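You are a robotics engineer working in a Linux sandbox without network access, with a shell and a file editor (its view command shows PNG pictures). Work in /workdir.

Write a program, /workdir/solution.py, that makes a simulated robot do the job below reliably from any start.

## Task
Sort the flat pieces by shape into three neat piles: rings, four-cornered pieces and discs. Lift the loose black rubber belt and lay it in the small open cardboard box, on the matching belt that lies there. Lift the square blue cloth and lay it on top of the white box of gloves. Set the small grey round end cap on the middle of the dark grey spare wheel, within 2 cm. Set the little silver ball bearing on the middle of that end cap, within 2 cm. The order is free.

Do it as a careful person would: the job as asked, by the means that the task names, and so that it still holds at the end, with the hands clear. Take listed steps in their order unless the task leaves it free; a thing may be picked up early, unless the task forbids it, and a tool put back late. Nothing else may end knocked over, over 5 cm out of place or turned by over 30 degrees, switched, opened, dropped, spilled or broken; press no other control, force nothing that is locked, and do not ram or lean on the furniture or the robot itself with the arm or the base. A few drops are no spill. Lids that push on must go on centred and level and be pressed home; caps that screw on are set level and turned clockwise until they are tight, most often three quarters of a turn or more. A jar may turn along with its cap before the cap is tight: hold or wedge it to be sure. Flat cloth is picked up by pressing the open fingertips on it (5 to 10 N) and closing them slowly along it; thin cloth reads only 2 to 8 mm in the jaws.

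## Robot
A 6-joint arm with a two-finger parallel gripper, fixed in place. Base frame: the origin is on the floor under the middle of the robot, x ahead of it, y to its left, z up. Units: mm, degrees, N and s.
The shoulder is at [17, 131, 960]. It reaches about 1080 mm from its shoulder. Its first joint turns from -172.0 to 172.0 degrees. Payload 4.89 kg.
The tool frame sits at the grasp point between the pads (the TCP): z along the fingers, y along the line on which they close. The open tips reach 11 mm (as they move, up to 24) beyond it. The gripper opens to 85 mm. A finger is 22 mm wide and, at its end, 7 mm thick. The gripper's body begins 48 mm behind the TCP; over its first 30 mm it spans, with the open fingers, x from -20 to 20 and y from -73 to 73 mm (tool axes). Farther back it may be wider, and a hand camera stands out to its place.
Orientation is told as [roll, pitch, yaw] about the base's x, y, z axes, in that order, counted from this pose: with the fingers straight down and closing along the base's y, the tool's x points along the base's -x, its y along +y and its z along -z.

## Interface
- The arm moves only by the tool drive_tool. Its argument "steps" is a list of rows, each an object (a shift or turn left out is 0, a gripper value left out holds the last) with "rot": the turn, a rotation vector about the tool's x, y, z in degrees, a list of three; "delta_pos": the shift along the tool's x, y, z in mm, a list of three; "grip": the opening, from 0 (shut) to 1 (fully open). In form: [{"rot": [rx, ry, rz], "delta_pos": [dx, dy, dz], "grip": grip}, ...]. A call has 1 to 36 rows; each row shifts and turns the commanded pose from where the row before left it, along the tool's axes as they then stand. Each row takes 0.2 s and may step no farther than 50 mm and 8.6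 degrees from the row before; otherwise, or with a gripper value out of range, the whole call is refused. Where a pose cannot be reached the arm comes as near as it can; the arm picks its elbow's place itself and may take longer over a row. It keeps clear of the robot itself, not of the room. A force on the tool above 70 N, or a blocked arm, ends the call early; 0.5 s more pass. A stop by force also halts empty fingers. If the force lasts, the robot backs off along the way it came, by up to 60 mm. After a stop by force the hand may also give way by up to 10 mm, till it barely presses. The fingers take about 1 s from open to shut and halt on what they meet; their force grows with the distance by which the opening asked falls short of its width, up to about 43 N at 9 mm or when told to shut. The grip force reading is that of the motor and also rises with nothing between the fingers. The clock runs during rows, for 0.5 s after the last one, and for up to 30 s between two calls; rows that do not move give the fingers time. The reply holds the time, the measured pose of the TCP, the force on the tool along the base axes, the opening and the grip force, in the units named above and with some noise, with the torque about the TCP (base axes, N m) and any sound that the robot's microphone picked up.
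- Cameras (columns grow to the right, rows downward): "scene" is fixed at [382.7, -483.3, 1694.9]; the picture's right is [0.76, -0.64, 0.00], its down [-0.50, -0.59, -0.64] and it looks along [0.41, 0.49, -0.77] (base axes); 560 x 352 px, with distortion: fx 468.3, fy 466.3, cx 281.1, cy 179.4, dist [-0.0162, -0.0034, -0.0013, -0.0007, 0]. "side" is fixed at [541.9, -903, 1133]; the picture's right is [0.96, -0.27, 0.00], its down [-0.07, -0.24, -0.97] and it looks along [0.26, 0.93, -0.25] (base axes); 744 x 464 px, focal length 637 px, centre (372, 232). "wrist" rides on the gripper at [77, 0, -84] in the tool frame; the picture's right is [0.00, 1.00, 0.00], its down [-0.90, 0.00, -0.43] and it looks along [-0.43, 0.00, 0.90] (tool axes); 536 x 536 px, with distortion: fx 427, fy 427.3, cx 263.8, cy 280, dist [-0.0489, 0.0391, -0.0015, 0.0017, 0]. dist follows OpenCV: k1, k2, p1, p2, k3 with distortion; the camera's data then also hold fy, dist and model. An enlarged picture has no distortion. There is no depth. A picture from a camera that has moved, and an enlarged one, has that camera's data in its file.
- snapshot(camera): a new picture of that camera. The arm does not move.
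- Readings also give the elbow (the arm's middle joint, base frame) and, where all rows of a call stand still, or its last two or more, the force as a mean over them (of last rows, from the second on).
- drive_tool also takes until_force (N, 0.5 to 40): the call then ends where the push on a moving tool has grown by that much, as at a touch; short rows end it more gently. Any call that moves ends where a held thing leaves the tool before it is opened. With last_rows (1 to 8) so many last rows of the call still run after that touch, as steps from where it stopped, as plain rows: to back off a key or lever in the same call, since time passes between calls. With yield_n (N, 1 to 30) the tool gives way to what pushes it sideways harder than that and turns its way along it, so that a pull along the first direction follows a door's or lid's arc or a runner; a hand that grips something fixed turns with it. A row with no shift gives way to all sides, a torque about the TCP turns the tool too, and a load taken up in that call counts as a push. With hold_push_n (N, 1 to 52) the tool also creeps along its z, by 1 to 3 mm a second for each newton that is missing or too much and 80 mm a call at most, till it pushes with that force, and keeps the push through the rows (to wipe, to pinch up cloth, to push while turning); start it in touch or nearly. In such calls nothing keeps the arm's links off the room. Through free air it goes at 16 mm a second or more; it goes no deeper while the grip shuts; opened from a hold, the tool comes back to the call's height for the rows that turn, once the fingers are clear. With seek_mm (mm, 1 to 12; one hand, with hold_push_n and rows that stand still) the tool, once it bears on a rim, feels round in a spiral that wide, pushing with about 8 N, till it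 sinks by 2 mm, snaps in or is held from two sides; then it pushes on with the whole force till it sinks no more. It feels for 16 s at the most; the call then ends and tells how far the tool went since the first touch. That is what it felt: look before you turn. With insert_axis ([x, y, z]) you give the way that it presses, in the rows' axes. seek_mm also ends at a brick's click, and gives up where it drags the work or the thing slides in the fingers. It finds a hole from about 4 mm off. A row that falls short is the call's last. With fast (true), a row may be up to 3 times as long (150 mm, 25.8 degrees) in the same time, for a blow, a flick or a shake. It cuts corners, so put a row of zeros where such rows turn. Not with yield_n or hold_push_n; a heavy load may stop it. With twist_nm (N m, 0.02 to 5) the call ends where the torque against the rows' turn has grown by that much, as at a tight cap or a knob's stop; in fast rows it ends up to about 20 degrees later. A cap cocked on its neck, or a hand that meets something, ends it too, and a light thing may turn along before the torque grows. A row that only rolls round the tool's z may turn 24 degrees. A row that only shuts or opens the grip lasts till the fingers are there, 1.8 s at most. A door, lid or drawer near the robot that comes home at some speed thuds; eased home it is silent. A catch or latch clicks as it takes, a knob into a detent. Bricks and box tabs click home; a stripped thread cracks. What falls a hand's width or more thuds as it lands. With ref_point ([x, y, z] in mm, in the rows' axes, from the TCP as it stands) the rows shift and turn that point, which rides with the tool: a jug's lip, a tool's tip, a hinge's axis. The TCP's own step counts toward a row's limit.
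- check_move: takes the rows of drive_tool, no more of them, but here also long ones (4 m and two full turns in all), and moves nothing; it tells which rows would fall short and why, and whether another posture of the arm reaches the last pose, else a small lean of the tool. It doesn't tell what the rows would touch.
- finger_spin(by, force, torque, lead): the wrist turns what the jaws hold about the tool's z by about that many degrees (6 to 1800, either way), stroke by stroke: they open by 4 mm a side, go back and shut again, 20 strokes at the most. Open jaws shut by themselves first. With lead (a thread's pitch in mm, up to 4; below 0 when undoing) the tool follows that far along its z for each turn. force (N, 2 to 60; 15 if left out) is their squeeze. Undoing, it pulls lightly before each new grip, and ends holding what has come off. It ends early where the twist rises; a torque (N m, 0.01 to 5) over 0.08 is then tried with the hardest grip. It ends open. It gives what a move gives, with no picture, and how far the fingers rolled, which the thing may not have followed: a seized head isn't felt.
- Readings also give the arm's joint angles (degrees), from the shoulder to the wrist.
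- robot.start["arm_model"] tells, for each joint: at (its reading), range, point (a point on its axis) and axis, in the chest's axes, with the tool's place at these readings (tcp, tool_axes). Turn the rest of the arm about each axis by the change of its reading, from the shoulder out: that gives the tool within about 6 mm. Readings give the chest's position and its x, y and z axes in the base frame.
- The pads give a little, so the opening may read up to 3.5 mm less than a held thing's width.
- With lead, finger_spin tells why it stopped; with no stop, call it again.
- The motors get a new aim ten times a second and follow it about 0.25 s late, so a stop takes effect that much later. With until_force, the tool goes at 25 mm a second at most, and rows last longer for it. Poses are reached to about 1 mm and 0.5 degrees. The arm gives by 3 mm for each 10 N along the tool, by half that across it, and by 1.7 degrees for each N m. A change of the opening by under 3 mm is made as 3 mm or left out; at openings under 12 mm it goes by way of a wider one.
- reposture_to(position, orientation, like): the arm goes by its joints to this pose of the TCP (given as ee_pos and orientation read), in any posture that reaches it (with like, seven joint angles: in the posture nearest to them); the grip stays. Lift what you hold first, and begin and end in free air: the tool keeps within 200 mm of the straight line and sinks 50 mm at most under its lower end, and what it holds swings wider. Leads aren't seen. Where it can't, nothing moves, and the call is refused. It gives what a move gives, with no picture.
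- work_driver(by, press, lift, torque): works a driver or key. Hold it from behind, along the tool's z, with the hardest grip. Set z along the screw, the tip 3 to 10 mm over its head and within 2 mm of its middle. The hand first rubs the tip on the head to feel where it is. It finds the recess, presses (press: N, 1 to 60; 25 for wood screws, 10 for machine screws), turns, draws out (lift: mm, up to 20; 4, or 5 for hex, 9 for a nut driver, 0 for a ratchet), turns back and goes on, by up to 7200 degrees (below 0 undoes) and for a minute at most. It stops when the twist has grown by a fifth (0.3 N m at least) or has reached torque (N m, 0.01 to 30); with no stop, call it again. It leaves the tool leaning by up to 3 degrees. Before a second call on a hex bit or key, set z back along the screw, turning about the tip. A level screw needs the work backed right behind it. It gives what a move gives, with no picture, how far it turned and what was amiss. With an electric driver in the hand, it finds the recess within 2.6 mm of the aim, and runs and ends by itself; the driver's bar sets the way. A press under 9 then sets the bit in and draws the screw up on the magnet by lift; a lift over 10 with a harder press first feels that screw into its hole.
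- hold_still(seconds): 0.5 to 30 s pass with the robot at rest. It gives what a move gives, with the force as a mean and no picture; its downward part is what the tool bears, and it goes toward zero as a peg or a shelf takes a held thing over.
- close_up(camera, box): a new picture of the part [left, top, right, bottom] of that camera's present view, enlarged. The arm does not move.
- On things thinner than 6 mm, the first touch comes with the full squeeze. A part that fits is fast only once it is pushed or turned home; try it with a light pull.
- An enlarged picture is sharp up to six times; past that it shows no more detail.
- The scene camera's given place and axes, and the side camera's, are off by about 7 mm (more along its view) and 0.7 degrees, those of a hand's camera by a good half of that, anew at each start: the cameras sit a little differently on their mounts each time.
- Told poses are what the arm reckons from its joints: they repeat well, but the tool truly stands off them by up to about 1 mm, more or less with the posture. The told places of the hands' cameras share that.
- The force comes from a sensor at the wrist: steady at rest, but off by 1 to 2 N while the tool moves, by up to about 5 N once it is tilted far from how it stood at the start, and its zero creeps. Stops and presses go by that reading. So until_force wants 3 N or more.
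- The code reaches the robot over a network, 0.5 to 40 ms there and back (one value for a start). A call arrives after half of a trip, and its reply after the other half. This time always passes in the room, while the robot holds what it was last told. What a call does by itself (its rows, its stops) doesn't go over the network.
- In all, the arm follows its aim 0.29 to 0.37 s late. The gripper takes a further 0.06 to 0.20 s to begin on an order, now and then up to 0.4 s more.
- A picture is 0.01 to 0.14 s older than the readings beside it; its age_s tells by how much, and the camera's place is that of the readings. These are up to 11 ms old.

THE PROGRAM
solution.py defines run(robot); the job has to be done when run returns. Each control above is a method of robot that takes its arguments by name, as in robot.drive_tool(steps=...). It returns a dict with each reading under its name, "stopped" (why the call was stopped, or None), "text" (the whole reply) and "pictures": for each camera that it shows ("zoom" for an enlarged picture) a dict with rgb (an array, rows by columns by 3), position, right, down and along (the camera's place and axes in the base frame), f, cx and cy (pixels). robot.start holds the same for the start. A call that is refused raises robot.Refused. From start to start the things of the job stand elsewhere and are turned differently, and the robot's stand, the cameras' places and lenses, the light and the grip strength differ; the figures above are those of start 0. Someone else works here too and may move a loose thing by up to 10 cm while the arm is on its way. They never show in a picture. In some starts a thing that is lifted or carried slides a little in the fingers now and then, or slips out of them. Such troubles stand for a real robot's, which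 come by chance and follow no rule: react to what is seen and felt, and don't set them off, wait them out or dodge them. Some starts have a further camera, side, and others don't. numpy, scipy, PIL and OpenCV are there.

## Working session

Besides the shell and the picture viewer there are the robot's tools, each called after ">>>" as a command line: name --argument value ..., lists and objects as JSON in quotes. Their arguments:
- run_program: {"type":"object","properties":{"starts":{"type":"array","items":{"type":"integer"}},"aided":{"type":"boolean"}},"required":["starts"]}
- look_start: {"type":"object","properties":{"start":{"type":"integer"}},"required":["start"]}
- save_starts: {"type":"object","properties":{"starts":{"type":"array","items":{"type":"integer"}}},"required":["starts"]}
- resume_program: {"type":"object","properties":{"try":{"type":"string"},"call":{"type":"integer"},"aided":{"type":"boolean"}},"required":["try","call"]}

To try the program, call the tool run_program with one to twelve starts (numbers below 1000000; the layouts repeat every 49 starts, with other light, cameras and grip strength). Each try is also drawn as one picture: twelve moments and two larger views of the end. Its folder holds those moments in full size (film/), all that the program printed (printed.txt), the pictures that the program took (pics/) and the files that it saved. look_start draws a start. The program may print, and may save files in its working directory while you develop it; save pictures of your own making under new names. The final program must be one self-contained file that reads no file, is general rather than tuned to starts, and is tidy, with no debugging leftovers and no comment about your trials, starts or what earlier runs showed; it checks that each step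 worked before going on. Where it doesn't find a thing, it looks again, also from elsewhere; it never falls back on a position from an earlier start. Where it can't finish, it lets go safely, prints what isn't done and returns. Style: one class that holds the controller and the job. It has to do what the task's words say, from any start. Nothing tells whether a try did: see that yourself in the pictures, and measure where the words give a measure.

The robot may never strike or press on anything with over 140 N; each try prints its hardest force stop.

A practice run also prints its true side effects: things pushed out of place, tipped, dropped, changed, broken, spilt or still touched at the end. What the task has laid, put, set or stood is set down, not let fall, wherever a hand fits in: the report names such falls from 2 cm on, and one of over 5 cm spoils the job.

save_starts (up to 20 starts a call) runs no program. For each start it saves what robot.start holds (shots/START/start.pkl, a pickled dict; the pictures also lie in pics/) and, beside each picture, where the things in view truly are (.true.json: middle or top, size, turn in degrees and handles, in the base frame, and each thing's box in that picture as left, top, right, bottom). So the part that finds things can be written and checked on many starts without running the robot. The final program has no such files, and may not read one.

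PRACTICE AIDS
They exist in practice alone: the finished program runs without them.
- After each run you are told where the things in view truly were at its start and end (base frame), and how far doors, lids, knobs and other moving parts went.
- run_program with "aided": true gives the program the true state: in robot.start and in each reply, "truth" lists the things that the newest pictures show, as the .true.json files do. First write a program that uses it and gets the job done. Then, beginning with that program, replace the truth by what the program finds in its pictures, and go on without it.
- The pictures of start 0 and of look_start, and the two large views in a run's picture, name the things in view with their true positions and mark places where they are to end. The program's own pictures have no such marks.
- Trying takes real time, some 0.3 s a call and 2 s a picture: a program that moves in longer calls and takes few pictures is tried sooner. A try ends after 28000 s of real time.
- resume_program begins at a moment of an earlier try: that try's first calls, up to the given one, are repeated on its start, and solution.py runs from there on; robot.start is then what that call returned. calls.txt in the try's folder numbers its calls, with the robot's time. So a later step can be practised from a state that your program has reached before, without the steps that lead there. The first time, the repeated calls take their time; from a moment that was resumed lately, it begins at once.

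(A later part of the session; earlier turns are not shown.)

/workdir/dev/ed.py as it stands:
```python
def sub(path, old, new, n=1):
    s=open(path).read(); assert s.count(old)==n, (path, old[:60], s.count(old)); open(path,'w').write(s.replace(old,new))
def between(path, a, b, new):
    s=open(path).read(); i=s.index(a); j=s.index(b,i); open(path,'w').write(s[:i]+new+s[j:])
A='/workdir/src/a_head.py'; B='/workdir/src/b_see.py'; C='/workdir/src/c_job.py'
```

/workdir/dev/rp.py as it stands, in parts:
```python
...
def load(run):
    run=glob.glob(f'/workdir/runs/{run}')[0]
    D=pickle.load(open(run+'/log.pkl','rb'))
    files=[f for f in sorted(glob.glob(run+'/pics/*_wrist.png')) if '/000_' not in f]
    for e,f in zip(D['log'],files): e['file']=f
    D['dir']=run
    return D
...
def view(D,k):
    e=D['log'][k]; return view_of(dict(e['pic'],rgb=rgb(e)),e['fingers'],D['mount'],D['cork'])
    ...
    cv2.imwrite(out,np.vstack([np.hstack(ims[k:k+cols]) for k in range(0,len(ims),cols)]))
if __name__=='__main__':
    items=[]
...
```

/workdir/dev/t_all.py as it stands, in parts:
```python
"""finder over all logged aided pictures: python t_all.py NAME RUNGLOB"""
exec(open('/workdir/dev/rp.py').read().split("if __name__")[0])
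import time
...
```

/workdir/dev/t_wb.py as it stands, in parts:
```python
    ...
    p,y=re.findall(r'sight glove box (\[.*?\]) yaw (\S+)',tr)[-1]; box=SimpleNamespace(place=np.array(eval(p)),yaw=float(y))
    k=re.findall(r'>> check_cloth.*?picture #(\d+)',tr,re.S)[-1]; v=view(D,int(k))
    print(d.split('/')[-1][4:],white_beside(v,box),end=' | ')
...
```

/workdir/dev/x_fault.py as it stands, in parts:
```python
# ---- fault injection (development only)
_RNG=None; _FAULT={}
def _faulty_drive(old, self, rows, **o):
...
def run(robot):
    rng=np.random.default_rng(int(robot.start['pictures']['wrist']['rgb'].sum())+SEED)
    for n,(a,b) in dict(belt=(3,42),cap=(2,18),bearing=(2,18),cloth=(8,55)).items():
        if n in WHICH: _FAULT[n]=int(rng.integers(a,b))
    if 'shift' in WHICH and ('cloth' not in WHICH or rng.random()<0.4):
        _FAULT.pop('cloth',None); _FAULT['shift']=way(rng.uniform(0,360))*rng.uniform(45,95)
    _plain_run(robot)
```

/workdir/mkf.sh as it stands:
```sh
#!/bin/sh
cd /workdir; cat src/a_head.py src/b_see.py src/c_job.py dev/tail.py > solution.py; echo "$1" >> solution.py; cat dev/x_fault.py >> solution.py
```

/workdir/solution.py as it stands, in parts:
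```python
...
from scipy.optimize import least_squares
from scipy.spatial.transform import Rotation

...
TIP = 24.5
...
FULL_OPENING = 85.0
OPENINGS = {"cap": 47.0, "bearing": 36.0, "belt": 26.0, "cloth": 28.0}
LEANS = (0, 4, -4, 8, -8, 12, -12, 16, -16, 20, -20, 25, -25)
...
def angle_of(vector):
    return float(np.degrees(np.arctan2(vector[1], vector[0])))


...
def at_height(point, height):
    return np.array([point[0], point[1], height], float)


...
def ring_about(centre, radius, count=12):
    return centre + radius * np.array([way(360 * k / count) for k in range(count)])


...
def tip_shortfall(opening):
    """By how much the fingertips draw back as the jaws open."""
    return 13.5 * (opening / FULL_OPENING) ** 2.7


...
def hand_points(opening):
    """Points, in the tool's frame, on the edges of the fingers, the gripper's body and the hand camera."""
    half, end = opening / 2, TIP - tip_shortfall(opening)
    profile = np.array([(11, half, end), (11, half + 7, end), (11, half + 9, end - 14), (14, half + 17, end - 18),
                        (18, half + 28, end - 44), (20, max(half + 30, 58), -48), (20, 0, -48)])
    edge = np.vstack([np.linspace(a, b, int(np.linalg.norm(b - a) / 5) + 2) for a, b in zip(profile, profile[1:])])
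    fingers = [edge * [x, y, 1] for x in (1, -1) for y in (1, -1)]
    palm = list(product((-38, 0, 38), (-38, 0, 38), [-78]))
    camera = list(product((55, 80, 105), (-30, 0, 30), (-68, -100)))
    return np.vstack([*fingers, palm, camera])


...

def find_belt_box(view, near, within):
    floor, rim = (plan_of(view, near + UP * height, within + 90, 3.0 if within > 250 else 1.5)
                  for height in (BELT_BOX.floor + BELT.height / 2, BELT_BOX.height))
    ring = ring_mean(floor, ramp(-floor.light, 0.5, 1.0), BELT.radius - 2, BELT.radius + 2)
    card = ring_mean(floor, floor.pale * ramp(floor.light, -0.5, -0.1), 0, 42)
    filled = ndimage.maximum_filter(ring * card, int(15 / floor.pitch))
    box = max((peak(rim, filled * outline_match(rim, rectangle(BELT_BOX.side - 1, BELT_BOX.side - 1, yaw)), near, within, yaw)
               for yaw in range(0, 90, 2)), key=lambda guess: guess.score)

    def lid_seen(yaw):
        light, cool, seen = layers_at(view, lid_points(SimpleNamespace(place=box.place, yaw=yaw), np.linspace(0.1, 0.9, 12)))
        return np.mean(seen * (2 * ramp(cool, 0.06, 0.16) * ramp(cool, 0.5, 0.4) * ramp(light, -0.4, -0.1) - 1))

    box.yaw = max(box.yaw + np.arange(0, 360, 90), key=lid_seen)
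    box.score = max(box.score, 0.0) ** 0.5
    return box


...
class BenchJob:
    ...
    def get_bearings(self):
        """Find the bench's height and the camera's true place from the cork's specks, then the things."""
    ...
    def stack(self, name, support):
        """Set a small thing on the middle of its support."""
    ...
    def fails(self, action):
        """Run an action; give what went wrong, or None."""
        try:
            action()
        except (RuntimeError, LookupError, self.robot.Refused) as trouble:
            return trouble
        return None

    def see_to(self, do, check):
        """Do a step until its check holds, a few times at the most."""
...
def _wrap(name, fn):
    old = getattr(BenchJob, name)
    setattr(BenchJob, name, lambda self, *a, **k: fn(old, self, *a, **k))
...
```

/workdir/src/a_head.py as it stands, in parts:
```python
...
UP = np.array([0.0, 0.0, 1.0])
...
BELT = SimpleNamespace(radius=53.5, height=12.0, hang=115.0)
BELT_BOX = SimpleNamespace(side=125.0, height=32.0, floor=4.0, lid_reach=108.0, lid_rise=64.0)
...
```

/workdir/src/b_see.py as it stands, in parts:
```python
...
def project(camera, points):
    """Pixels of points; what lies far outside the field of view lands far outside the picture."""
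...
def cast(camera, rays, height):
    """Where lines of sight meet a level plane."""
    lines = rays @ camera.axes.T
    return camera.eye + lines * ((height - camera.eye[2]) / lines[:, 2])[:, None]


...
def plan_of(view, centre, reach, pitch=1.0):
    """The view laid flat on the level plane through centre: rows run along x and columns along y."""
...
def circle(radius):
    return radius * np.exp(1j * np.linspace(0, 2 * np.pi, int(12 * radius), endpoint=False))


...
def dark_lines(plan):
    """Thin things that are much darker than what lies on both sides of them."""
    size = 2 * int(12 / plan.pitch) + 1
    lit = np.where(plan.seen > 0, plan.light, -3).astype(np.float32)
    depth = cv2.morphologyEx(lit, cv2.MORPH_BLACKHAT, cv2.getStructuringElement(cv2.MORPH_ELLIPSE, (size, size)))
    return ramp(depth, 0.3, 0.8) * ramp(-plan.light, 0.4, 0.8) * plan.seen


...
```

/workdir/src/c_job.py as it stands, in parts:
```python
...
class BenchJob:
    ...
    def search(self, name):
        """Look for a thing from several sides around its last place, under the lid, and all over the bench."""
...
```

```bash
cd /workdir; sed -n 10,95p runs/028_start49/trace.txt | cut -c1-200
```

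```text
    14.3 drive 5  -> [568.9, -205.5, 1129.1, -22.4, 0.2, 0.6] w 85.1 F [0.0, 0.0, -0.1]  
    15.2 picture #4
    20.6 drive 12  -> [696.6, 235.0, 957.5, -65.7, 10.1, -0.3] w 85.1 F [0.6, -0.1, -0.4]  
    22.2 picture #5
    25.8 drive 14  -> [753.0, 172.3, 959.8, 13.8, -20.2, -0.0] w 85.1 F [-0.3, -0.1, 0.0]  
    26.6 picture #6
    30.1 drive 14  -> [734.8, 90.9, 960.3, 94.3, 10.0, -0.3] w 85.1 F [-0.3, -0.1, 0.2]  
    30.9 picture #7
pick_out {'belt box': ([754.0, 338.0, 779.0], 302, 0.74), 'glove box': ([985.0, -226.0, 779.0], 138, 0.69), 'wheel': ([844.0, -24.0, 779.0], 0, 1.0), 'belt': ([925.0, 352.0, 779.0], 0, 0.94), 'cap': (
>> box_belt
    56.6 drive 10  -> [730.0, 325.9, 929.4, 25.8, -0.3, -0.1] w 85.1 F [0.1, 0.7, -0.8]  
    57.4 picture #8
         sight belt box [756.4, 337.6, 779.4] yaw 302 score 0.80
    60.0 drive 6  -> [878.5, 378.3, 865.1, 60.1, 1.7, -1.7] w 25.6 F [-0.1, 0.1, -0.1]  
    60.9 picture #9
         sight belt [923.1, 351.2, 779.4] yaw 0 score 0.95
    62.2 drive 2  -> [877.6, 378.2, 814.5, 60.0, 0.5, -0.1] w 25.6 F [-0.1, 0.1, 0.1]  
    64.1 drive 6 {'until_force': 3.5} -> [876.9, 377.9, 787.5, 60.0, -0.2, -0.0] w 25.6 F [0.4, 0.3, 0.3]  
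    66.3 drive 12 {'until_force': 3.5} -> [876.4, 377.9, 778.7, 60.0, -0.1, 0.0] w 25.6 F [0.2, 0.3, 0.2] stopped in row 9: the force on the tool changed by as much as was asked; the commanded pose no
    67.2 drive 1  -> [876.6, 377.8, 780.4, 60.0, -0.2, -0.0] w 25.6 F [0.4, -0.3, -0.7]  
    68.6 drive 1  -> [876.6, 377.9, 780.5, 60.0, -0.1, 0.0] w 2.1 F [0.4, -0.1, -0.5]  
    69.6 drive 2  -> [876.7, 378.1, 795.2, 60.0, -0.1, 0.0] w 2.1 F [-0.4, 0.4, -0.8]  
    73.2 drive 15  -> [725.5, 344.7, 941.7, 76.7, 0.1, -0.0] w 2.1 F [0.3, 0.1, -0.1]  
    74.1 picture #10
         sight belt box [756.0, 338.3, 779.4] yaw 302 score 0.58
    76.2 drive 5  -> [725.6, 345.3, 874.9, 77.1, 0.1, 0.0] w 2.1 F [-0.2, 0.9, -0.1]  
    79.4 drive 13 {'until_force': 8} -> [715.8, 347.6, 813.7, 77.1, 0.1, 0.0] w 2.1 F [-0.5, 0.1, 0.0]  
    80.7 drive 3 {'until_force': 3.5} -> [704.9, 349.9, 804.5, 77.1, 0.1, 0.0] w 2.1 F [0.2, 0.0, 0.1]  
    81.7 drive 2 {'until_force': 3.5} -> [704.9, 349.8, 801.9, 77.1, 0.1, 0.0] w 2.1 F [0.3, 0.0, -0.2]  
FAULT belt
    85.4 drive 1  -> [705.0, 349.8, 802.0, 77.1, 0.1, 0.0] w 0.0 F [0.2, 0.3, -0.3]  
!! box_belt RuntimeError('the belt slipped out of the fingers')
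>> let_go
    86.7 drive 1  -> [705.0, 349.8, 802.0, 77.1, 0.1, 0.0] w 12.0 F [0.3, 0.2, 0.0]  
    88.0 drive 3  -> [705.2, 349.9, 846.6, 77.1, 0.1, 0.0] w 12.0 F [-0.2, 0.5, -0.5]  
>> box_belt
    90.2 drive 7  -> [731.3, 326.1, 929.5, 25.7, -0.3, -0.1] w 85.1 F [-0.2, 0.3, -0.1]  
    91.0 picture #11
         sight belt box [754.5, 338.6, 779.4] yaw 302 score 0.81
    94.7 drive 13  -> [765.0, 316.4, 949.0, 108.7, 4.0, 15.1] w 85.1 F [-0.1, -0.2, 0.3]  
    95.5 picture #12
    98.6 drive 12  -> [649.5, 319.7, 948.9, 28.5, 8.5, -0.0] w 85.1 F [0.0, 0.4, 0.0]  
    99.4 picture #13
   102.5 drive 12  -> [709.2, 418.6, 949.6, -51.8, 4.1, -15.1] w 85.1 F [0.6, 0.5, -0.8]  
   103.3 picture #14
   106.2 drive 5  -> [794.9, 372.4, 832.1, -56.1, 0.1, -0.2] w 26.4 F [0.4, 0.3, -0.3]  
   108.0 drive 6 {'until_force': 3.5} -> [795.2, 372.8, 805.2, -56.6, 0.1, -0.3] w 26.4 F [0.2, -0.1, -0.1]  
   111.0 drive 12 {'until_force': 3.5} -> [795.3, 373.0, 787.9, -56.2, -0.2, 0.3] w 26.4 F [0.1, 0.6, 0.2]  
   111.9 drive 1  -> [794.9, 373.0, 798.5, -56.2, -0.2, 0.4] w 26.4 F [0.3, 0.8, -0.6]  
   114.5 drive 1  -> [795.1, 372.7, 799.1, -56.2, 0.2, 0.1] w 4.0 F [-3.8, -3.8, 1.0]  
!! box_belt RuntimeError('the fingers missed the belt')
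>> let_go
   116.2 drive 1  -> [795.0, 372.8, 799.3, -56.2, 0.2, 0.1] w 16.0 F [0.1, -0.1, -0.6]  
   117.4 drive 3  -> [794.8, 372.9, 843.4, -56.2, 0.2, 0.1] w 16.0 F [0.4, 0.1, -0.5]  
>> box_belt
   120.6 drive 13  -> [730.5, 326.7, 929.6, 25.7, 0.2, 0.3] w 85.1 F [-0.1, 0.1, -0.1]  
   121.4 picture #15
         sight belt box [749.5, 333.8, 779.4] yaw 304 score 0.80
   122.8 drive 1  -> [724.7, 321.7, 929.1, 26.1, 0.0, -0.2] w 85.1 F [0.2, 0.5, 0.0]  
   123.6 picture #16
         sight belt box [750.0, 333.7, 779.4] yaw 304 score 0.80
   127.1 drive 12  -> [826.1, 277.3, 949.8, 104.0, 4.8, 11.3] w 85.1 F [-0.6, 0.9, -0.3]  
   128.0 picture #17
   131.0 drive 12  -> [724.0, 295.7, 949.4, 24.0, 8.3, 0.0] w 85.1 F [0.7, 0.4, -0.7]  
   131.9 picture #18
   134.9 drive 12  -> [779.9, 383.1, 948.5, -56.3, 5.1, -11.1] w 85.1 F [-0.2, 0.3, -1.3]  
   135.8 picture #19
   139.3 drive 12  -> [741.0, 393.9, 829.3, 26.8, 0.0, 0.4] w 25.6 F [-0.1, -0.1, 0.0]  
   141.2 drive 6 {'until_force': 3.5} -> [740.7, 394.0, 801.1, 26.7, -0.3, -0.1] w 25.6 F [0.7, 0.5, -0.2]  
   143.3 drive 11 {'until_force': 3.5} -> [741.4, 394.4, 793.9, 26.7, -0.2, -0.1] w 25.6 F [-0.2, 0.4, 2.7] stopped in row 8: the force on the tool changed by as much as was asked; the commanded pose 
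   144.2 drive 1  -> [740.2, 393.1, 794.6, 26.7, 0.4, 0.1] w 25.6 F [0.4, 0.7, 0.1]  
   149.8 drive 1  -> [741.2, 393.3, 794.9, 26.7, 0.4, -0.0] w 6.1 F [0.0, -0.6, 0.5]  
!! box_belt RuntimeError('the fingers missed the belt')
>> let_go
   151.0 drive 1  -> [741.2, 393.3, 794.9, 27.2, 0.4, -0.0] w 18.1 F [-0.1, 0.3, -0.2]  
   152.2 drive 3  -> [740.4, 393.1, 839.3, 27.2, 0.5, 0.0] w 18.1 F [0.1, 0.6, -0.5]  
>> box_belt
   153.7 drive 4  -> [726.0, 321.5, 929.6, 25.7, -0.1, 0.4] w 84.7 F [-0.5, 0.0, 0.2]  
   154.5 picture #20
         sight belt box [742.7, 328.7, 779.4] yaw 296 score 0.80
   155.9 drive 1  -> [717.1, 317.1, 929.4, 25.3, -0.3, -0.2] w 84.7 F [0.0, 0.5, -0.1]  
   156.7 picture #21
         sight belt box [742.3, 328.5, 779.4] yaw 296 score 0.80
   160.3 drive 12  -> [795.8, 313.8, 949.7, 107.5, 4.1, 12.7] w 84.7 F [-0.2, 0.5, -0.8]  
   161.1 picture #22
   164.2 drive 12  -> [686.5, 322.9, 949.6, 27.4, 7.9, 0.2] w 84.7 F [0.2, 0.3, 0.2]  
```

```bash
cd /workdir; python dev/rp.py 028_start49:11,12,13,14,15 028_start51:11,12,13,14,15 028_start52:11,12,13,14,15; for s in 49 50 51 52 53 54 56 85; do echo == $s; grep FAULT runs/028_start$s/printed.txt | head -1;  grep -E 'drive 1  ->' runs/028_start$s/trace.txt | head -0; grep -B1 -E 'missed the belt' runs/028_start$s/trace.txt | grep drive | cut -c1-110; done
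```

```text
== 49
82s FAULT drop belt at [705. 350. 802.]
   114.5 drive 1  -> [795.1, 372.7, 799.1, -56.2, 0.2, 0.1] w 4.0 F [-3.8, -3.8, 1.0]  
   149.8 drive 1  -> [741.2, 393.3, 794.9, 26.7, 0.4, -0.0] w 6.1 F [0.0, -0.6, 0.5]  
   181.4 drive 1  -> [778.4, 391.8, 783.8, -47.8, 0.1, 0.1] w 6.1 F [-0.2, 0.4, 0.2]  
   421.8 drive 1  -> [792.7, 374.5, 799.3, -48.0, 0.1, 0.4] w 4.8 F [2.6, 3.1, 0.9]  
   453.9 drive 1  -> [709.5, 294.3, 796.3, -49.4, 0.3, -0.3] w 4.4 F [0.2, 0.3, -0.5]  
   518.4 drive 1  -> [721.5, 286.7, 796.8, -40.7, -0.4, 0.0] w 5.1 F [-7.1, -4.7, 1.8]  
   618.0 drive 1  -> [722.1, 369.3, 799.8, 42.6, -0.2, 0.2] w 5.5 F [-0.3, -0.5, 0.7]  
   650.1 drive 1  -> [822.1, 337.3, 786.6, -45.5, -0.5, -0.1] w 4.4 F [-0.1, -0.5, 1.5]  
== 50
78s FAULT drop belt at [773. 376. 943.]
   109.1 drive 1  -> [806.8, 362.4, 862.8, -7.8, -0.2, -0.2] w 0.0 F [0.0, 0.1, -0.4]  
   135.5 drive 1  -> [826.6, 354.9, 854.4, -8.2, -0.2, 0.1] w 0.0 F [-0.1, 0.1, -0.6]  
   161.0 drive 1  -> [839.5, 353.0, 839.4, -44.1, 0.3, -0.2] w 0.0 F [0.4, 0.4, -0.2]  
   419.8 drive 1  -> [823.8, 386.8, 841.9, -81.8, 0.2, -0.1] w 0.0 F [0.8, 0.2, -0.5]  
== 51
80s FAULT drop belt at [548. 345. 866.]
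   114.1 drive 1  -> [595.2, 281.3, 797.8, 26.0, 0.1, 0.1] w 4.7 F [-0.6, 2.2, -0.8]  
   143.7 drive 1  -> [543.8, 315.0, 801.8, -64.7, 0.3, -0.4] w 3.2 F [-21.4, -16.2, 0.7]  
   508.2 drive 1  -> [650.3, 289.7, 826.0, 36.8, -0.1, -0.2] w 0.0 F [0.4, 0.1, -0.3]  
   534.0 drive 1  -> [638.7, 321.0, 851.7, -39.8, 0.0, 0.0] w 0.0 F [0.3, -0.4, -0.4]  
   563.9 drive 1  -> [634.6, 307.7, 834.8, 66.1, 0.1, -0.4] w 0.7 F [0.4, -0.8, -0.2]  
   671.2 drive 1  -> [688.0, 233.5, 828.4, 22.1, 0.0, 0.2] w 3.6 F [-0.2, -0.7, 0.7]  
   700.2 drive 1  -> [698.5, 248.5, 854.0, -36.3, -0.4, 0.2] w 4.3 F [-0.1, 0.3, 0.1]  
   727.6 drive 1  -> [712.8, 244.3, 844.3, -45.7, 0.1, 0.3] w 3.6 F [0.4, 0.3, -0.2]  
== 52
86s FAULT drop belt at [656. 326. 813.]
   118.2 drive 1  -> [649.9, 409.9, 795.8, -8.9, 0.1, 0.2] w 4.0 F [3.7, 19.4, 1.6]  
   148.7 drive 1  -> [666.5, 385.5, 817.2, -66.2, -0.1, 0.3] w 0.0 F [0.2, 0.1, -0.1]  
   180.1 drive 1  -> [631.2, 409.3, 801.0, 1.8, -0.0, -0.4] w 4.3 F [-2.0, 16.9, 0.3]  
   397.9 drive 1  -> [683.8, 347.9, 819.7, -71.2, -0.1, -0.2] w 0.0 F [-0.2, 0.3, -0.6]  
   426.6 drive 1  -> [665.0, 383.0, 824.2, -43.2, 0.2, -0.3] w 0.0 F [0.4, -0.3, -0.6]  
   519.9 drive 1  -> [595.3, 346.6, 802.4, 82.7, -0.3, 0.3] w 3.2 F [7.3, -2.3, -1.4]  
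   564.1 drive 1  -> [659.9, 343.0, 834.4, -46.3, -0.1, 0.0] w 0.0 F [0.9, 0.3, -0.7]  
   654.2 drive 1  -> [644.6, 351.7, 836.2, 3.7, -0.1, 0.5] w 0.0 F [1.1, -0.5, -0.6]  
   682.8 drive 1  -> [660.5, 348.9, 825.6, 21.9, 0.3, -0.0] w 0.0 F [1.3, -0.1, -0.2]  
== 53
70s FAULT drop belt at [949. 405. 869.]
== 54
79s FAULT drop belt at [617. 505. 986.]
   111.4 drive 1  -> [660.0, 511.9, 850.1, 33.1, 0.1, 0.6] w 4.1 F [-0.2, 0.4, 0.0]  
   139.7 drive 1  -> [646.7, 500.3, 843.1, 32.0, -0.2, -0.3] w 0.0 F [0.1, 0.4, 0.3]  
== 56
86s FAULT drop belt at [626. 528. 849.]
   116.3 drive 1  -> [595.6, 506.5, 797.5, -34.6, -0.1, -0.4] w 5.3 F [-10.2, -12.0, -1.3]  
   149.4 drive 1  -> [644.8, 613.0, 795.9, -38.6, 0.1, -0.3] w 5.5 F [-2.8, -6.7, 3.4]  
   184.0 drive 1  -> [584.4, 598.1, 796.1, 50.9, -0.1, -0.3] w 6.0 F [0.2, 0.1, -0.2]  
== 85
80s FAULT drop belt at [695. 417. 977.]
```

View /workdir/v/m1.png

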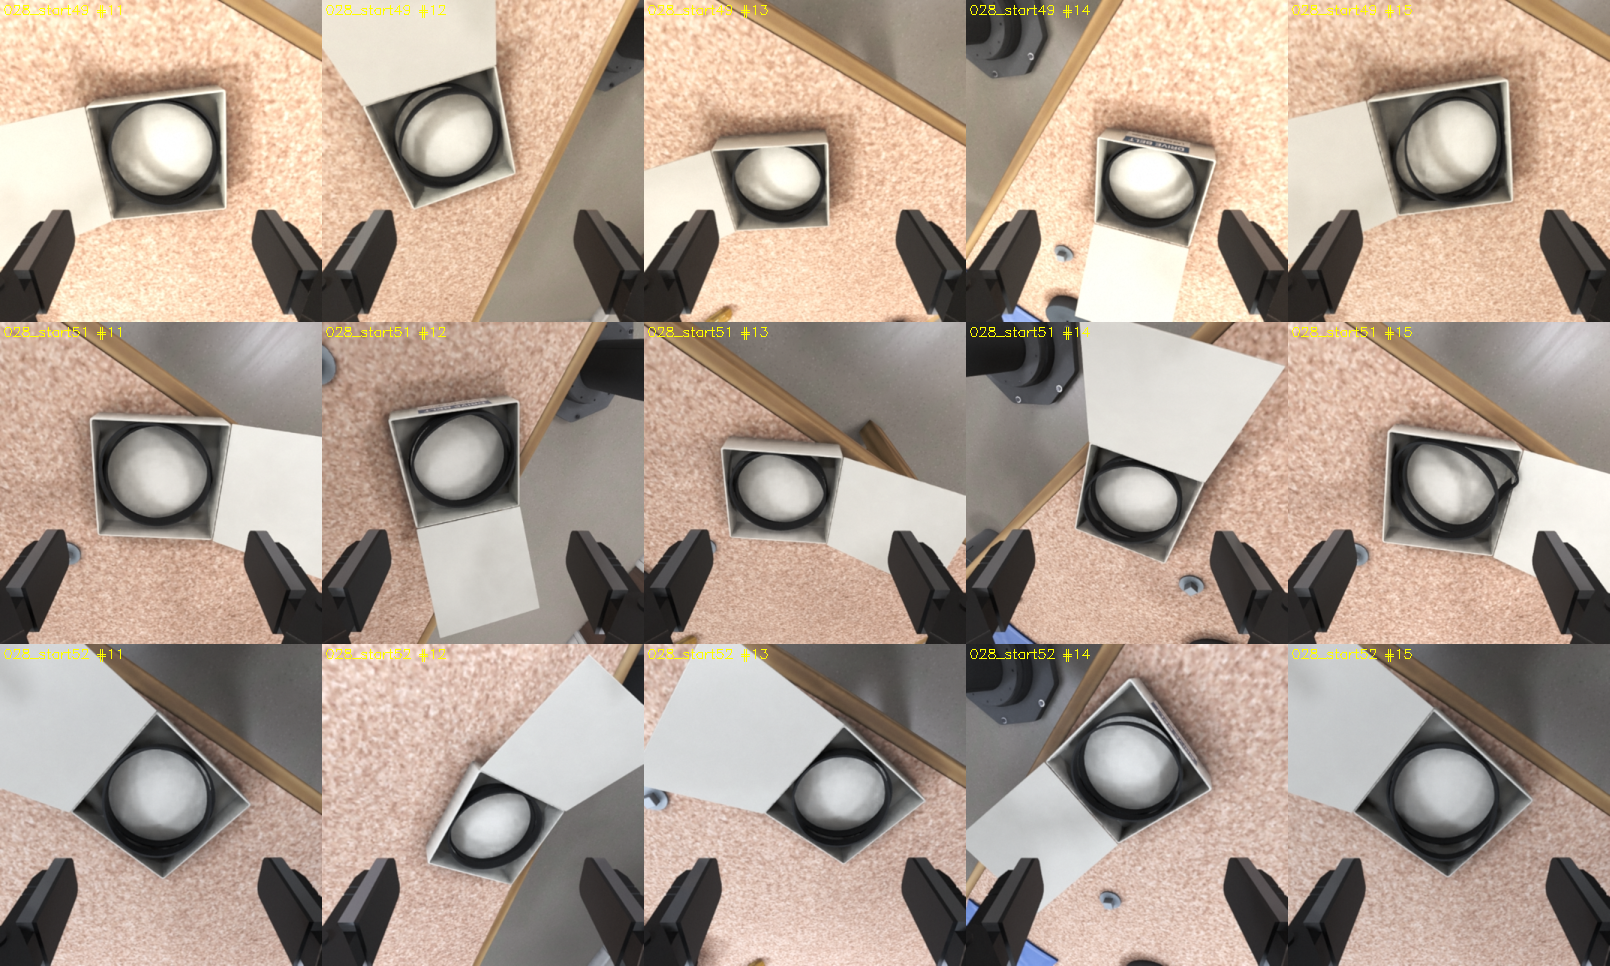

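```bash
cd /workdir; python dev/rp.py 028_start50:11,12,13,14,15,19,20,21,22,23 028_start54:11,12,13,14,15 028_start56:11,12,13,14,15; sed -n 36,62p runs/028_start50/trace.txt | cut -c1-170; cat runs/028_start50/printed.txt | head -30
```

```text
>> let_go
    82.9 drive 1  -> [772.7, 376.5, 942.9, 63.9, 8.7, -0.4] w 12.0 F [-0.3, 0.1, -1.0]  
    84.1 drive 3  -> [773.0, 375.5, 988.1, 63.9, 8.6, -0.4] w 12.0 F [-0.6, 0.0, -1.0]  
>> box_belt
    86.0 drive 6  -> [758.1, 342.4, 930.3, 26.1, -0.1, -0.0] w 84.8 F [0.3, 0.2, -0.6]  
    86.8 picture #10
         sight belt box [782.2, 354.0, 780.2] yaw 292 score 0.74
    90.5 drive 12  -> [815.0, 335.0, 949.7, 107.9, 5.3, 9.2] w 84.8 F [0.7, 0.1, -0.8]  
    91.3 picture #11
    94.4 drive 12  -> [716.8, 346.9, 950.4, 27.8, 8.1, -0.1] w 84.8 F [-0.2, -0.1, -0.7]  
    95.2 picture #12
    98.3 drive 12  -> [762.2, 435.4, 950.2, -52.2, 5.2, -9.1] w 84.8 F [0.8, -0.1, 0.1]  
    99.1 picture #13
   102.0 drive 7  -> [806.2, 362.8, 897.2, -7.7, 0.1, 0.3] w 26.0 F [-0.1, 0.0, -0.1]  
   103.8 drive 6 {'until_force': 3.5} -> [806.1, 362.8, 870.9, -7.8, -0.2, -0.3] w 26.0 F [0.4, 0.1, -0.4]  
   106.8 drive 12 {'until_force': 3.5} -> [806.9, 362.4, 854.0, -7.8, 0.1, 0.2] w 26.0 F [0.6, 0.2, -0.1]  
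   107.6 drive 1  -> [807.0, 362.5, 862.8, -7.8, 0.1, 0.2] w 26.4 F [-0.1, -0.1, -0.9]  
   109.1 drive 1  -> [806.8, 362.4, 862.8, -7.8, -0.2, -0.2] w 0.0 F [0.0, 0.1, -0.4]  
!! box_belt RuntimeError('the fingers missed the belt')
>> let_go
   110.3 drive 1  -> [806.8, 362.4, 862.9, -7.8, -0.2, -0.2] w 12.0 F [-0.2, 0.4, -0.6]  
   111.5 drive 3  -> [806.0, 362.6, 907.6, -7.8, -0.1, -0.2] w 12.0 F [-0.1, -0.3, -0.6]  
>> box_belt
   113.2 drive 5  -> [757.0, 341.3, 929.8, 26.5, 0.3, 0.2] w 85.2 F [0.9, -0.3, -0.6]  
   114.0 picture #14
         sight belt box [782.2, 354.1, 780.2] yaw 292 score 0.73
   117.3 drive 11  -> [856.0, 302.4, 951.2, 104.7, 5.9, 3.1] w 85.2 F [0.0, 0.2, -0.9]  
78s FAULT drop belt at [773. 376. 943.]
82s box_belt: RuntimeError('the belt slipped out of the fingers')
109s box_belt: RuntimeError('the fingers missed the belt')
136s box_belt: RuntimeError('the fingers missed the belt')
161s box_belt: RuntimeError('the fingers missed the belt')
177s FAULT drop cap at [729.  53. 823.]
181s set_cap: RuntimeError('the cap slipped out of the fingers')
183s search cap
227s FAULT drop bearing at [918.  93. 843.]
230s set_bearing: RuntimeError('the bearing slipped out of the fingers')
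233s search bearing
FAULT glove box off by [-49. -45.   0.]
300s check_cloth: RuntimeError("the cloth doesn't lie on the middle of the glove box")
319s search glove box
327s lay_cloth: RuntimeError("the glove box isn't where it was")
338s search glove box
386s check_belt: RuntimeError("the belt isn't in the box")
420s box_belt: RuntimeError('the fingers missed the belt')
All four steps are done and checked.
477s 64 pictures
```

View /workdir/v/m1.png

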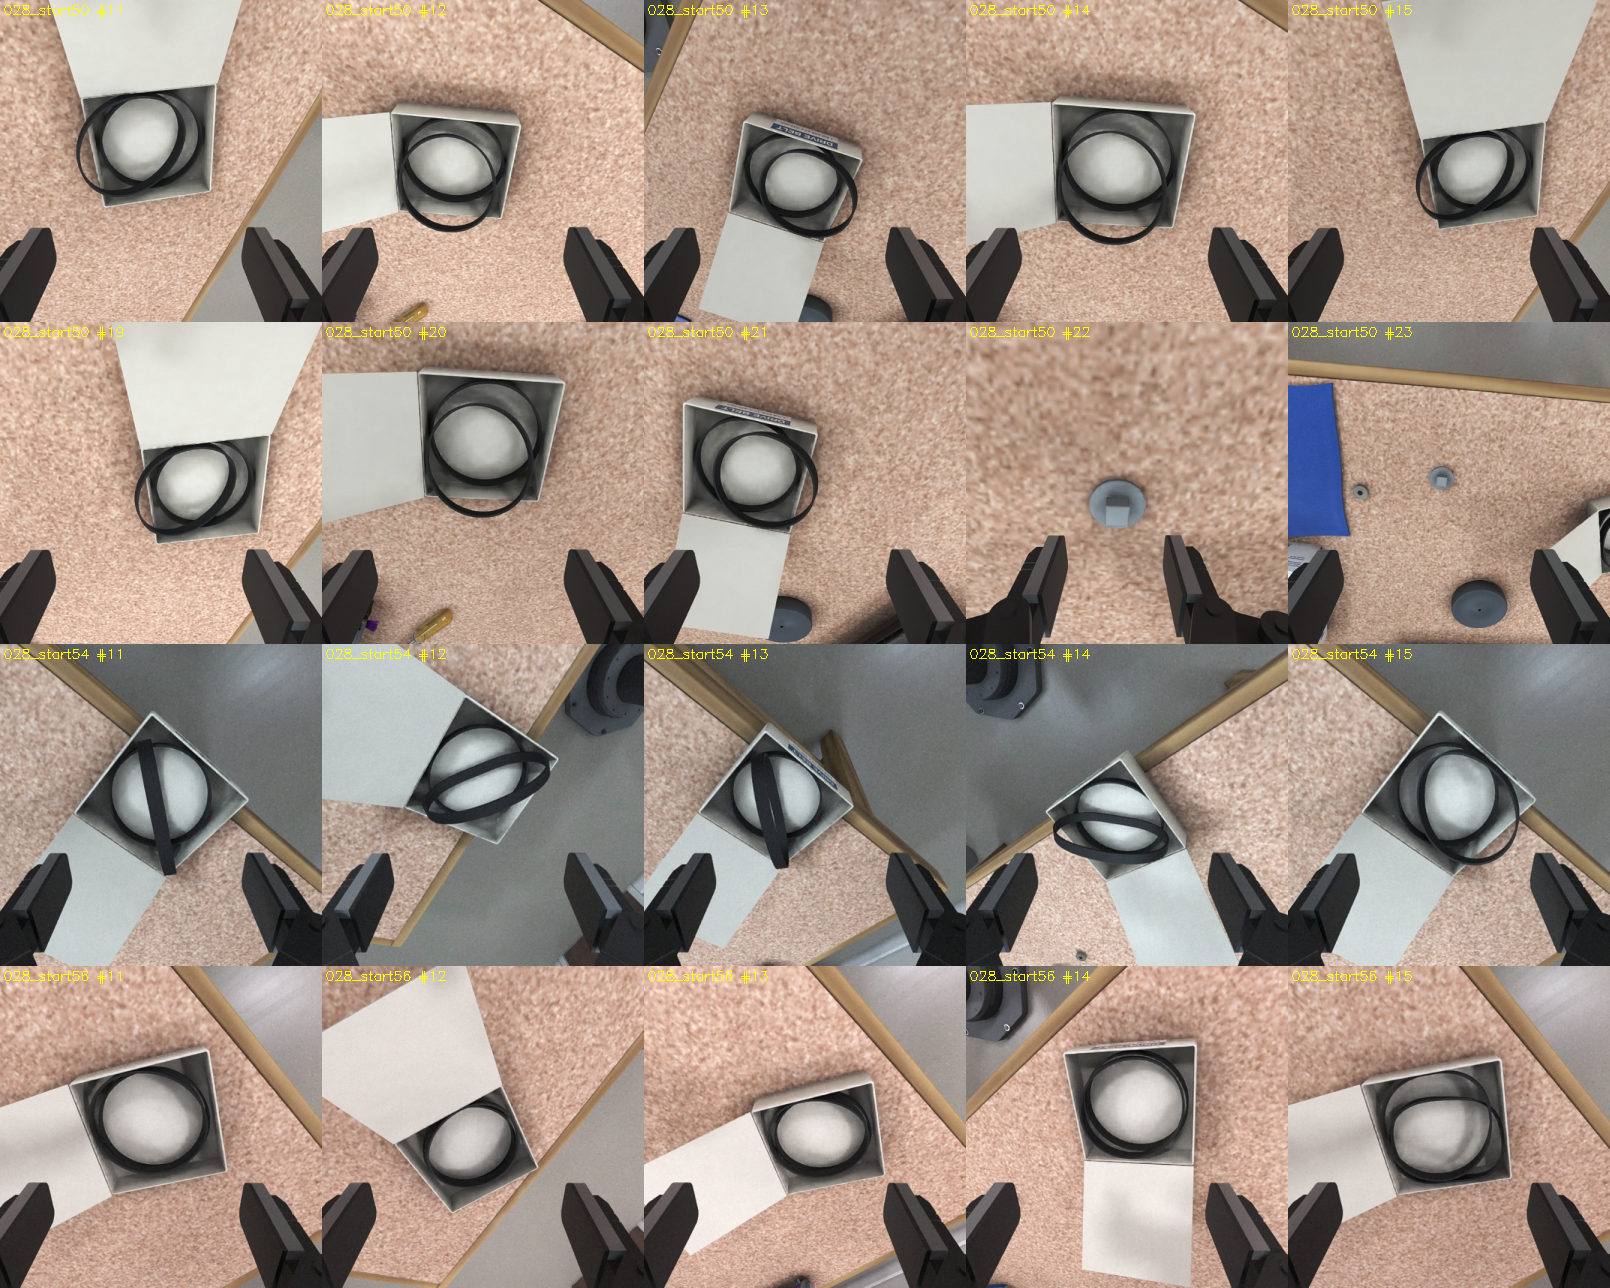

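```bash
cd /workdir; cat > dev/t_ring.py <<'EOF'
exec(open('/workdir/dev/rp.py').read().split("if __name__")[0])
import re, time
from scipy.spatial import cKDTree
def trace_belt(views, near, box):
    """The loose belt, however it leans, as the ring that runs along dark lines in every view."""
    layers = [[plan_of(view, near + UP * height, 150, 2.0) for view in views] for height in range(2, 120, 2)]
    points = np.array([plans[0].points for plans in layers])
    dark = np.array([np.min([dark_lines(plan) for plan in plans], axis=0) for plans in layers]) > 0.6
    boxed = np.linalg.norm(points[..., :2] - box.place[:2], axis=-1) < BELT.radius + 8
    points = points[dark & (~boxed | (points[..., 2] > box.place[2] + BELT_BOX.floor + BELT.height + 3))]
    if len(points) < 100:
        return SimpleNamespace(score=0.0)
    a, b, c = np.random.default_rng(0).choice(points, (3, 20000))
    normal = np.cross(b - a, c - a)
    size = np.linalg.norm(normal, axis=1, keepdims=True) + 1e-9
    spoke = np.cross(normal, np.sum((b - a) ** 2, 1)[:, None] * (c - a) - np.sum((c - a) ** 2, 1)[:, None] * (b - a)) / (2 * size ** 2)
    turns = circle(3.0)[:, None, None] / 3
    rings = a - spoke + turns.real * spoke + turns.imag * np.cross(normal / size, spoke)
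    rings = rings[:, np.abs(np.linalg.norm(spoke, axis=1) - BELT.radius) < 3].swapaxes(0, 1)
    tree = cKDTree(points)
    support = np.minimum(tree.query_ball_point(rings, 4.0, return_length=True) / 12, 1)
    best = np.argmax(support.mean(axis=1))
    return SimpleNamespace(ring=rings[best], support=support[best], score=support[best].mean(), points=points, n=len(rings))
ims=[]
for run in sorted(glob.glob('/workdir/runs/028_*')):
    D=load(run.split('/')[-1]); L=open(run+'/trace.txt').read().split('\n')
    # triples of pictures with no sight after them
    box=None; seq=[]; inbelt=False; count=0
    for l in L:
        if l.startswith('>>'): inbelt='box_belt' in l; seq=[]
        m=re.search(r'sight belt box \[(.*)\] yaw (\S+)',l)
        if m and inbelt: box=SimpleNamespace(place=np.array(eval(m[1])),yaw=float(m[2])); seq=[]
        elif 'sight' in l: seq=[]
        m=re.search(r'picture #(\d+)',l)
        if m and inbelt:
            seq.append(int(m[1]))
            if len(seq)==3 and count<int(sys.argv[1]):
                count+=1
                vs=[view(D,k) for k in seq]
                near=cast(vs[1],np.array([[0,0,1.]]),D['bench'])[0]
                t=time.time(); r=trace_belt(vs,near,box)
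                if not r.score: print(run[-7:],seq,'none'); continue
                ring=r.ring
                print(run[-7:],seq,f'{time.time()-t:.1f}s',len(r.points),r.n,f'{r.score:.2f}',ring.mean(0)-box.place,ring[:,2].min().round(),ring[:,2].max().round())
                row=[]
                for k,v in list(zip(seq,vs))[::2]:
                    im=cv2.imread(D['log'][k]['file'])
                    for p,s in zip(project(v,ring),r.support): cv2.circle(im,tuple(int(x) for x in p),2,(0,255,0) if s>0.7 else (0,0,255),-1)
                    c=np.clip(project(v,ring.mean(0)).astype(int),130,400)
                    im=im[c[1]-130:c[1]+130,c[0]-130:c[0]+130]; im=cv2.resize(im,(200,200),interpolation=cv2.INTER_AREA)
                    cv2.putText(im,f'{run[-2:]} #{k} {r.score:.2f}',(3,14),0,.45,(255,0,0)); ims.append(im)
while len(ims)%8: ims.append(ims[0]*0)
cv2.imwrite('/workdir/v/m1.png',np.vstack([np.hstack(ims[k:k+8]) for k in range(0,len(ims),8)]))
EOF
python dev/t_ring.py 4
```

```text
start49 [12, 13, 14] 0.8s 1196 5282 0.62 [-4.   2.3 21.8] 799.0 803.0
start49 [17, 18, 19] 0.7s 2234 5893 0.75 [-4.1  9.4 21.5] 797.0 805.0
start49 [22, 23, 24] 0.6s 1892 4507 0.44 [ 1.9  8.6 15. ] 787.0 802.0
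start49 [46, 47, 48] 0.6s 1464 5582 0.45 [-10.2  13.7  20.2] 790.0 809.0
start50 [11, 12, 13] 0.6s 2230 4276 0.62 [23.7  5.8 28.8] 797.0 821.0
start50 [15, 16, 17] 0.7s 1937 5030 0.58 [22.   4.6 29.7] 796.0 824.0
start50 [19, 20, 21] 0.8s 1910 5268 0.59 [23.6  5.  28. ] 794.0 823.0
start50 [51, 52, 53] 0.7s 1829 5278 0.59 [22.8  4.6 28.6] 797.0 821.0
start51 [12, 13, 14] 0.8s 1262 7003 0.71 [-0.3 -3.7 21.5] 798.0 804.0
start51 [17, 18, 19] 0.9s 3232 5695 0.79 [-3.6 -6.5 29.6] 798.0 820.0
start51 [22, 23, 24] 0.7s 2569 4215 0.61 [-12.8  -4.6  22. ] 801.0 801.0
start51 [56, 57, 58] 0.6s 3751 3508 0.55 [-33.9 -12.4  23.8] 772.0 834.0
start52 [12, 13, 14] 0.8s 1734 7391 0.75 [ 3.1 -3.1 22.1] 799.0 803.0
start52 [17, 18, 19] 0.7s 1274 5029 0.58 [ 1.4  3.2 22.9] 798.0 806.0
start52 [21, 22, 23] 0.7s 1186 4897 0.57 [ 2.1  2.9 23.5] 800.0 806.0
start52 [46, 47, 48] 0.8s 1978 5208 0.71 [-0.1  6.6 23.5] 798.0 807.0
start53 [11, 12, 13] 0.7s 4531 3066 0.58 [ 156.8 -187.2    5.3] 782.0 789.0
start54 [12, 13, 14] 0.7s 2282 2352 0.30 [-21.7  -6.1  30. ] 760.0 861.0
start54 [16, 17, 18] 0.7s 2178 4436 0.62 [-7.1 13.2 31.7] 791.0 833.0
start54 [20, 21, 22] 0.7s 2260 3675 0.59 [-7.5 14.3 30.7] 788.0 834.0
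start56 [12, 13, 14] 0.7s 1421 6541 0.84 [ 0.8 -0.9 22.1] 798.0 805.0
start56 [16, 17, 18] 0.7s 2357 4213 0.64 [ 0.9 -1.8 22.6] 800.0 804.0
start56 [20, 21, 22] 0.8s 2363 6903 0.74 [-7.9  9.  22.6] 798.0 806.0
start85 [11, 12, 13] 0.8s 1806 5615 0.64 [ 4.7 15.5 26.3] 793.0 818.0
```

View /workdir/v/m1.png

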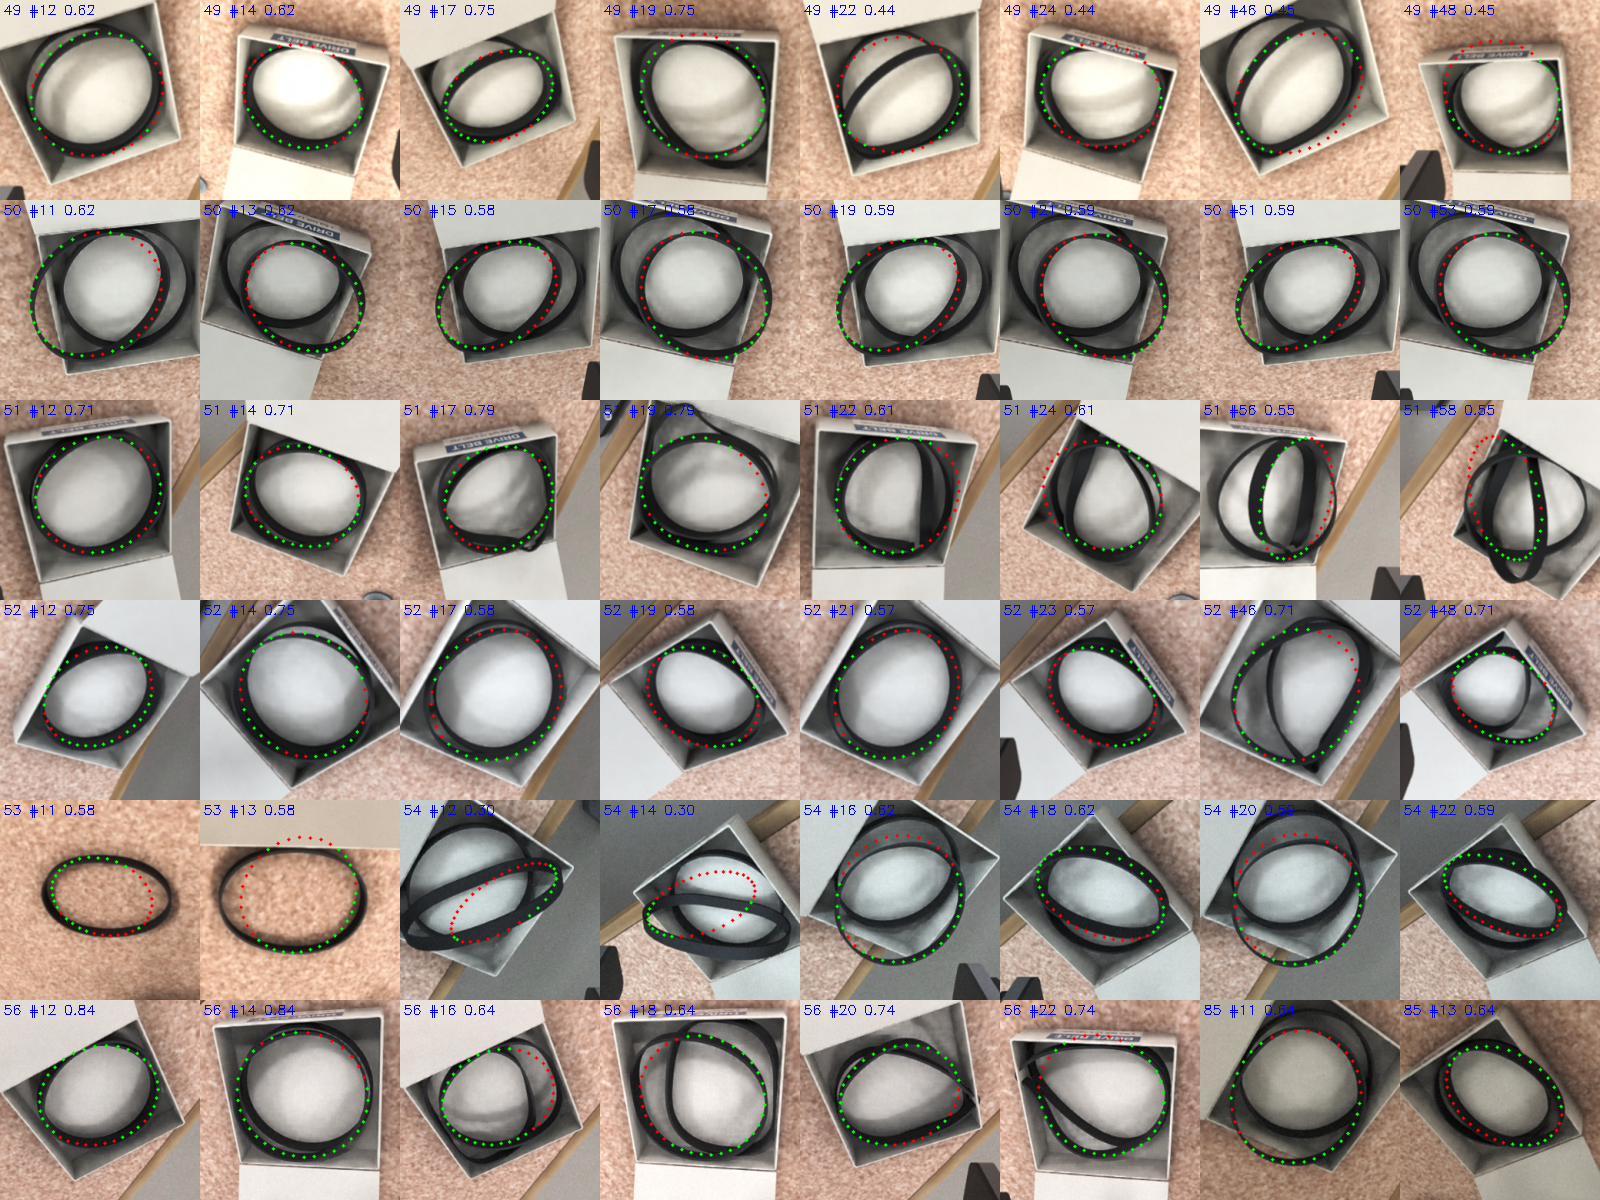

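```bash
cd /workdir; cat > /tmp/e.py <<'EOF'
exec(open('/workdir/dev/ed.py').read())
between(B,'def trace_belt(','def find_belt_box(','''def rings_through(points, radius):
    """Rings of about this radius, as 36 points each, that run through three of these points."""
    first, *others = np.random.default_rng(0).choice(points, (3, 20000))
    left, right = others - first
    normal = np.cross(left, right)
    size = np.linalg.norm(normal, axis=1, keepdims=True) + 1e-9
    spoke = np.cross(normal, np.sum(left ** 2, 1)[:, None] * right - np.sum(right ** 2, 1)[:, None] * left) / (2 * size ** 2)
    axes = np.stack([spoke, np.cross(normal / size, spoke), normal], axis=1)
    rings = (first - spoke)[:, None] + ring_about(0, 1, 36) @ axes
    return rings[np.abs(np.linalg.norm(spoke, axis=1) - radius) < 3]


def trace_belt(views, near, box):
    """The loose belt, however it leans, as the ring that best follows dark lines in every view; or None."""
    layers = [[plan_of(view, near + UP * height, 150, 2.0) for view in views] for height in range(2, 120, 2)]
    points = np.array([plans[0].points for plans in layers])
    dark = np.array([np.min([dark_lines(plan) for plan in plans], axis=0) for plans in layers]) > 0.6
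    boxed = np.linalg.norm(points[..., :2] - box.place[:2], axis=-1) < BELT.radius + 8
    points = points[dark & (~boxed | (points[..., 2] > box.place[2] + BELT_BOX.floor + BELT.height + 3))]
    rings = rings_through(points, BELT.radius) if len(points) > 300 else []
    if not len(rings):
        return None
    tree = KDTree(points)
    support = np.minimum(tree.query_ball_point(rings, 4.0, return_length=True) / 12, 1)
    best = np.argmax(support.mean(axis=1))
    ring, sure = rings[best], ndimage.minimum_filter(support[best], 3, mode="wrap") > 0.7
    if sure.sum() < 3:
        return None
    middle = ring.mean(axis=0)
    wall = [(points[tree.query_ball_point(point, 8.0)].mean(axis=0) - UP * BELT.height / 3, angle_of(point - middle))
            for point in ring[sure & (ring[:, 2] > ring[sure, 2].max() - 8)]]
    return SimpleNamespace(place=at_height(middle, near[2]), wall=wall, score=1.0)


''')
sub(A,'from scipy.spatial.transform','from scipy.spatial import KDTree\nfrom scipy.spatial.transform')
sub(A,'"belt": 26.0','"belt": 18.0')
sub(A,'''    """Points, in the tool's frame, on the edges of the fingers, the gripper's body and the hand camera."""
    half, end = opening / 2, TIP - tip_shortfall(opening)
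    profile = np.array([(11, half, end), (11, half + 7, end),''','''    """Points, in the tool's frame, on the fingertips' way, the fingers' edges, the gripper's body and the camera."""
    half, end = opening / 2, TIP - tip_shortfall(opening)
    profile = np.array([(11, 0, end), (11, half + 7, end),''')
EOF
python /tmp/e.py; sed -i 's/belt=(3,42)/belt=BELT_ROWS/' dev/x_fault.py; sed -i 's/^_RNG=None; /BELT_ROWS=globals().get("BELT_ROWS",(3,42)); /' dev/x_fault.py; cat >> dev/x_fault.py <<'EOF'
if globals().get('ONLY'):
    def _only(old, self):
        self.get_bearings()
        steps=dict(belt=(self.box_belt,self.check_belt),cloth=(self.lay_cloth,self.check_cloth))
        for _ in range(2):
            self.see_to(*steps[ONLY])
            if not self.fails(steps[ONLY][1]): break
        else: print('NOT DONE')
    _wrap('run',_only)
EOF
./mkf.sh "SEED=0; WHICH=['belt']; ONLY='belt'"; grep -n "ring_about(0" solution.py
```

```text
388:    rings = (first - spoke)[:, None] + ring_about(0, 1, 36) @ axes
```

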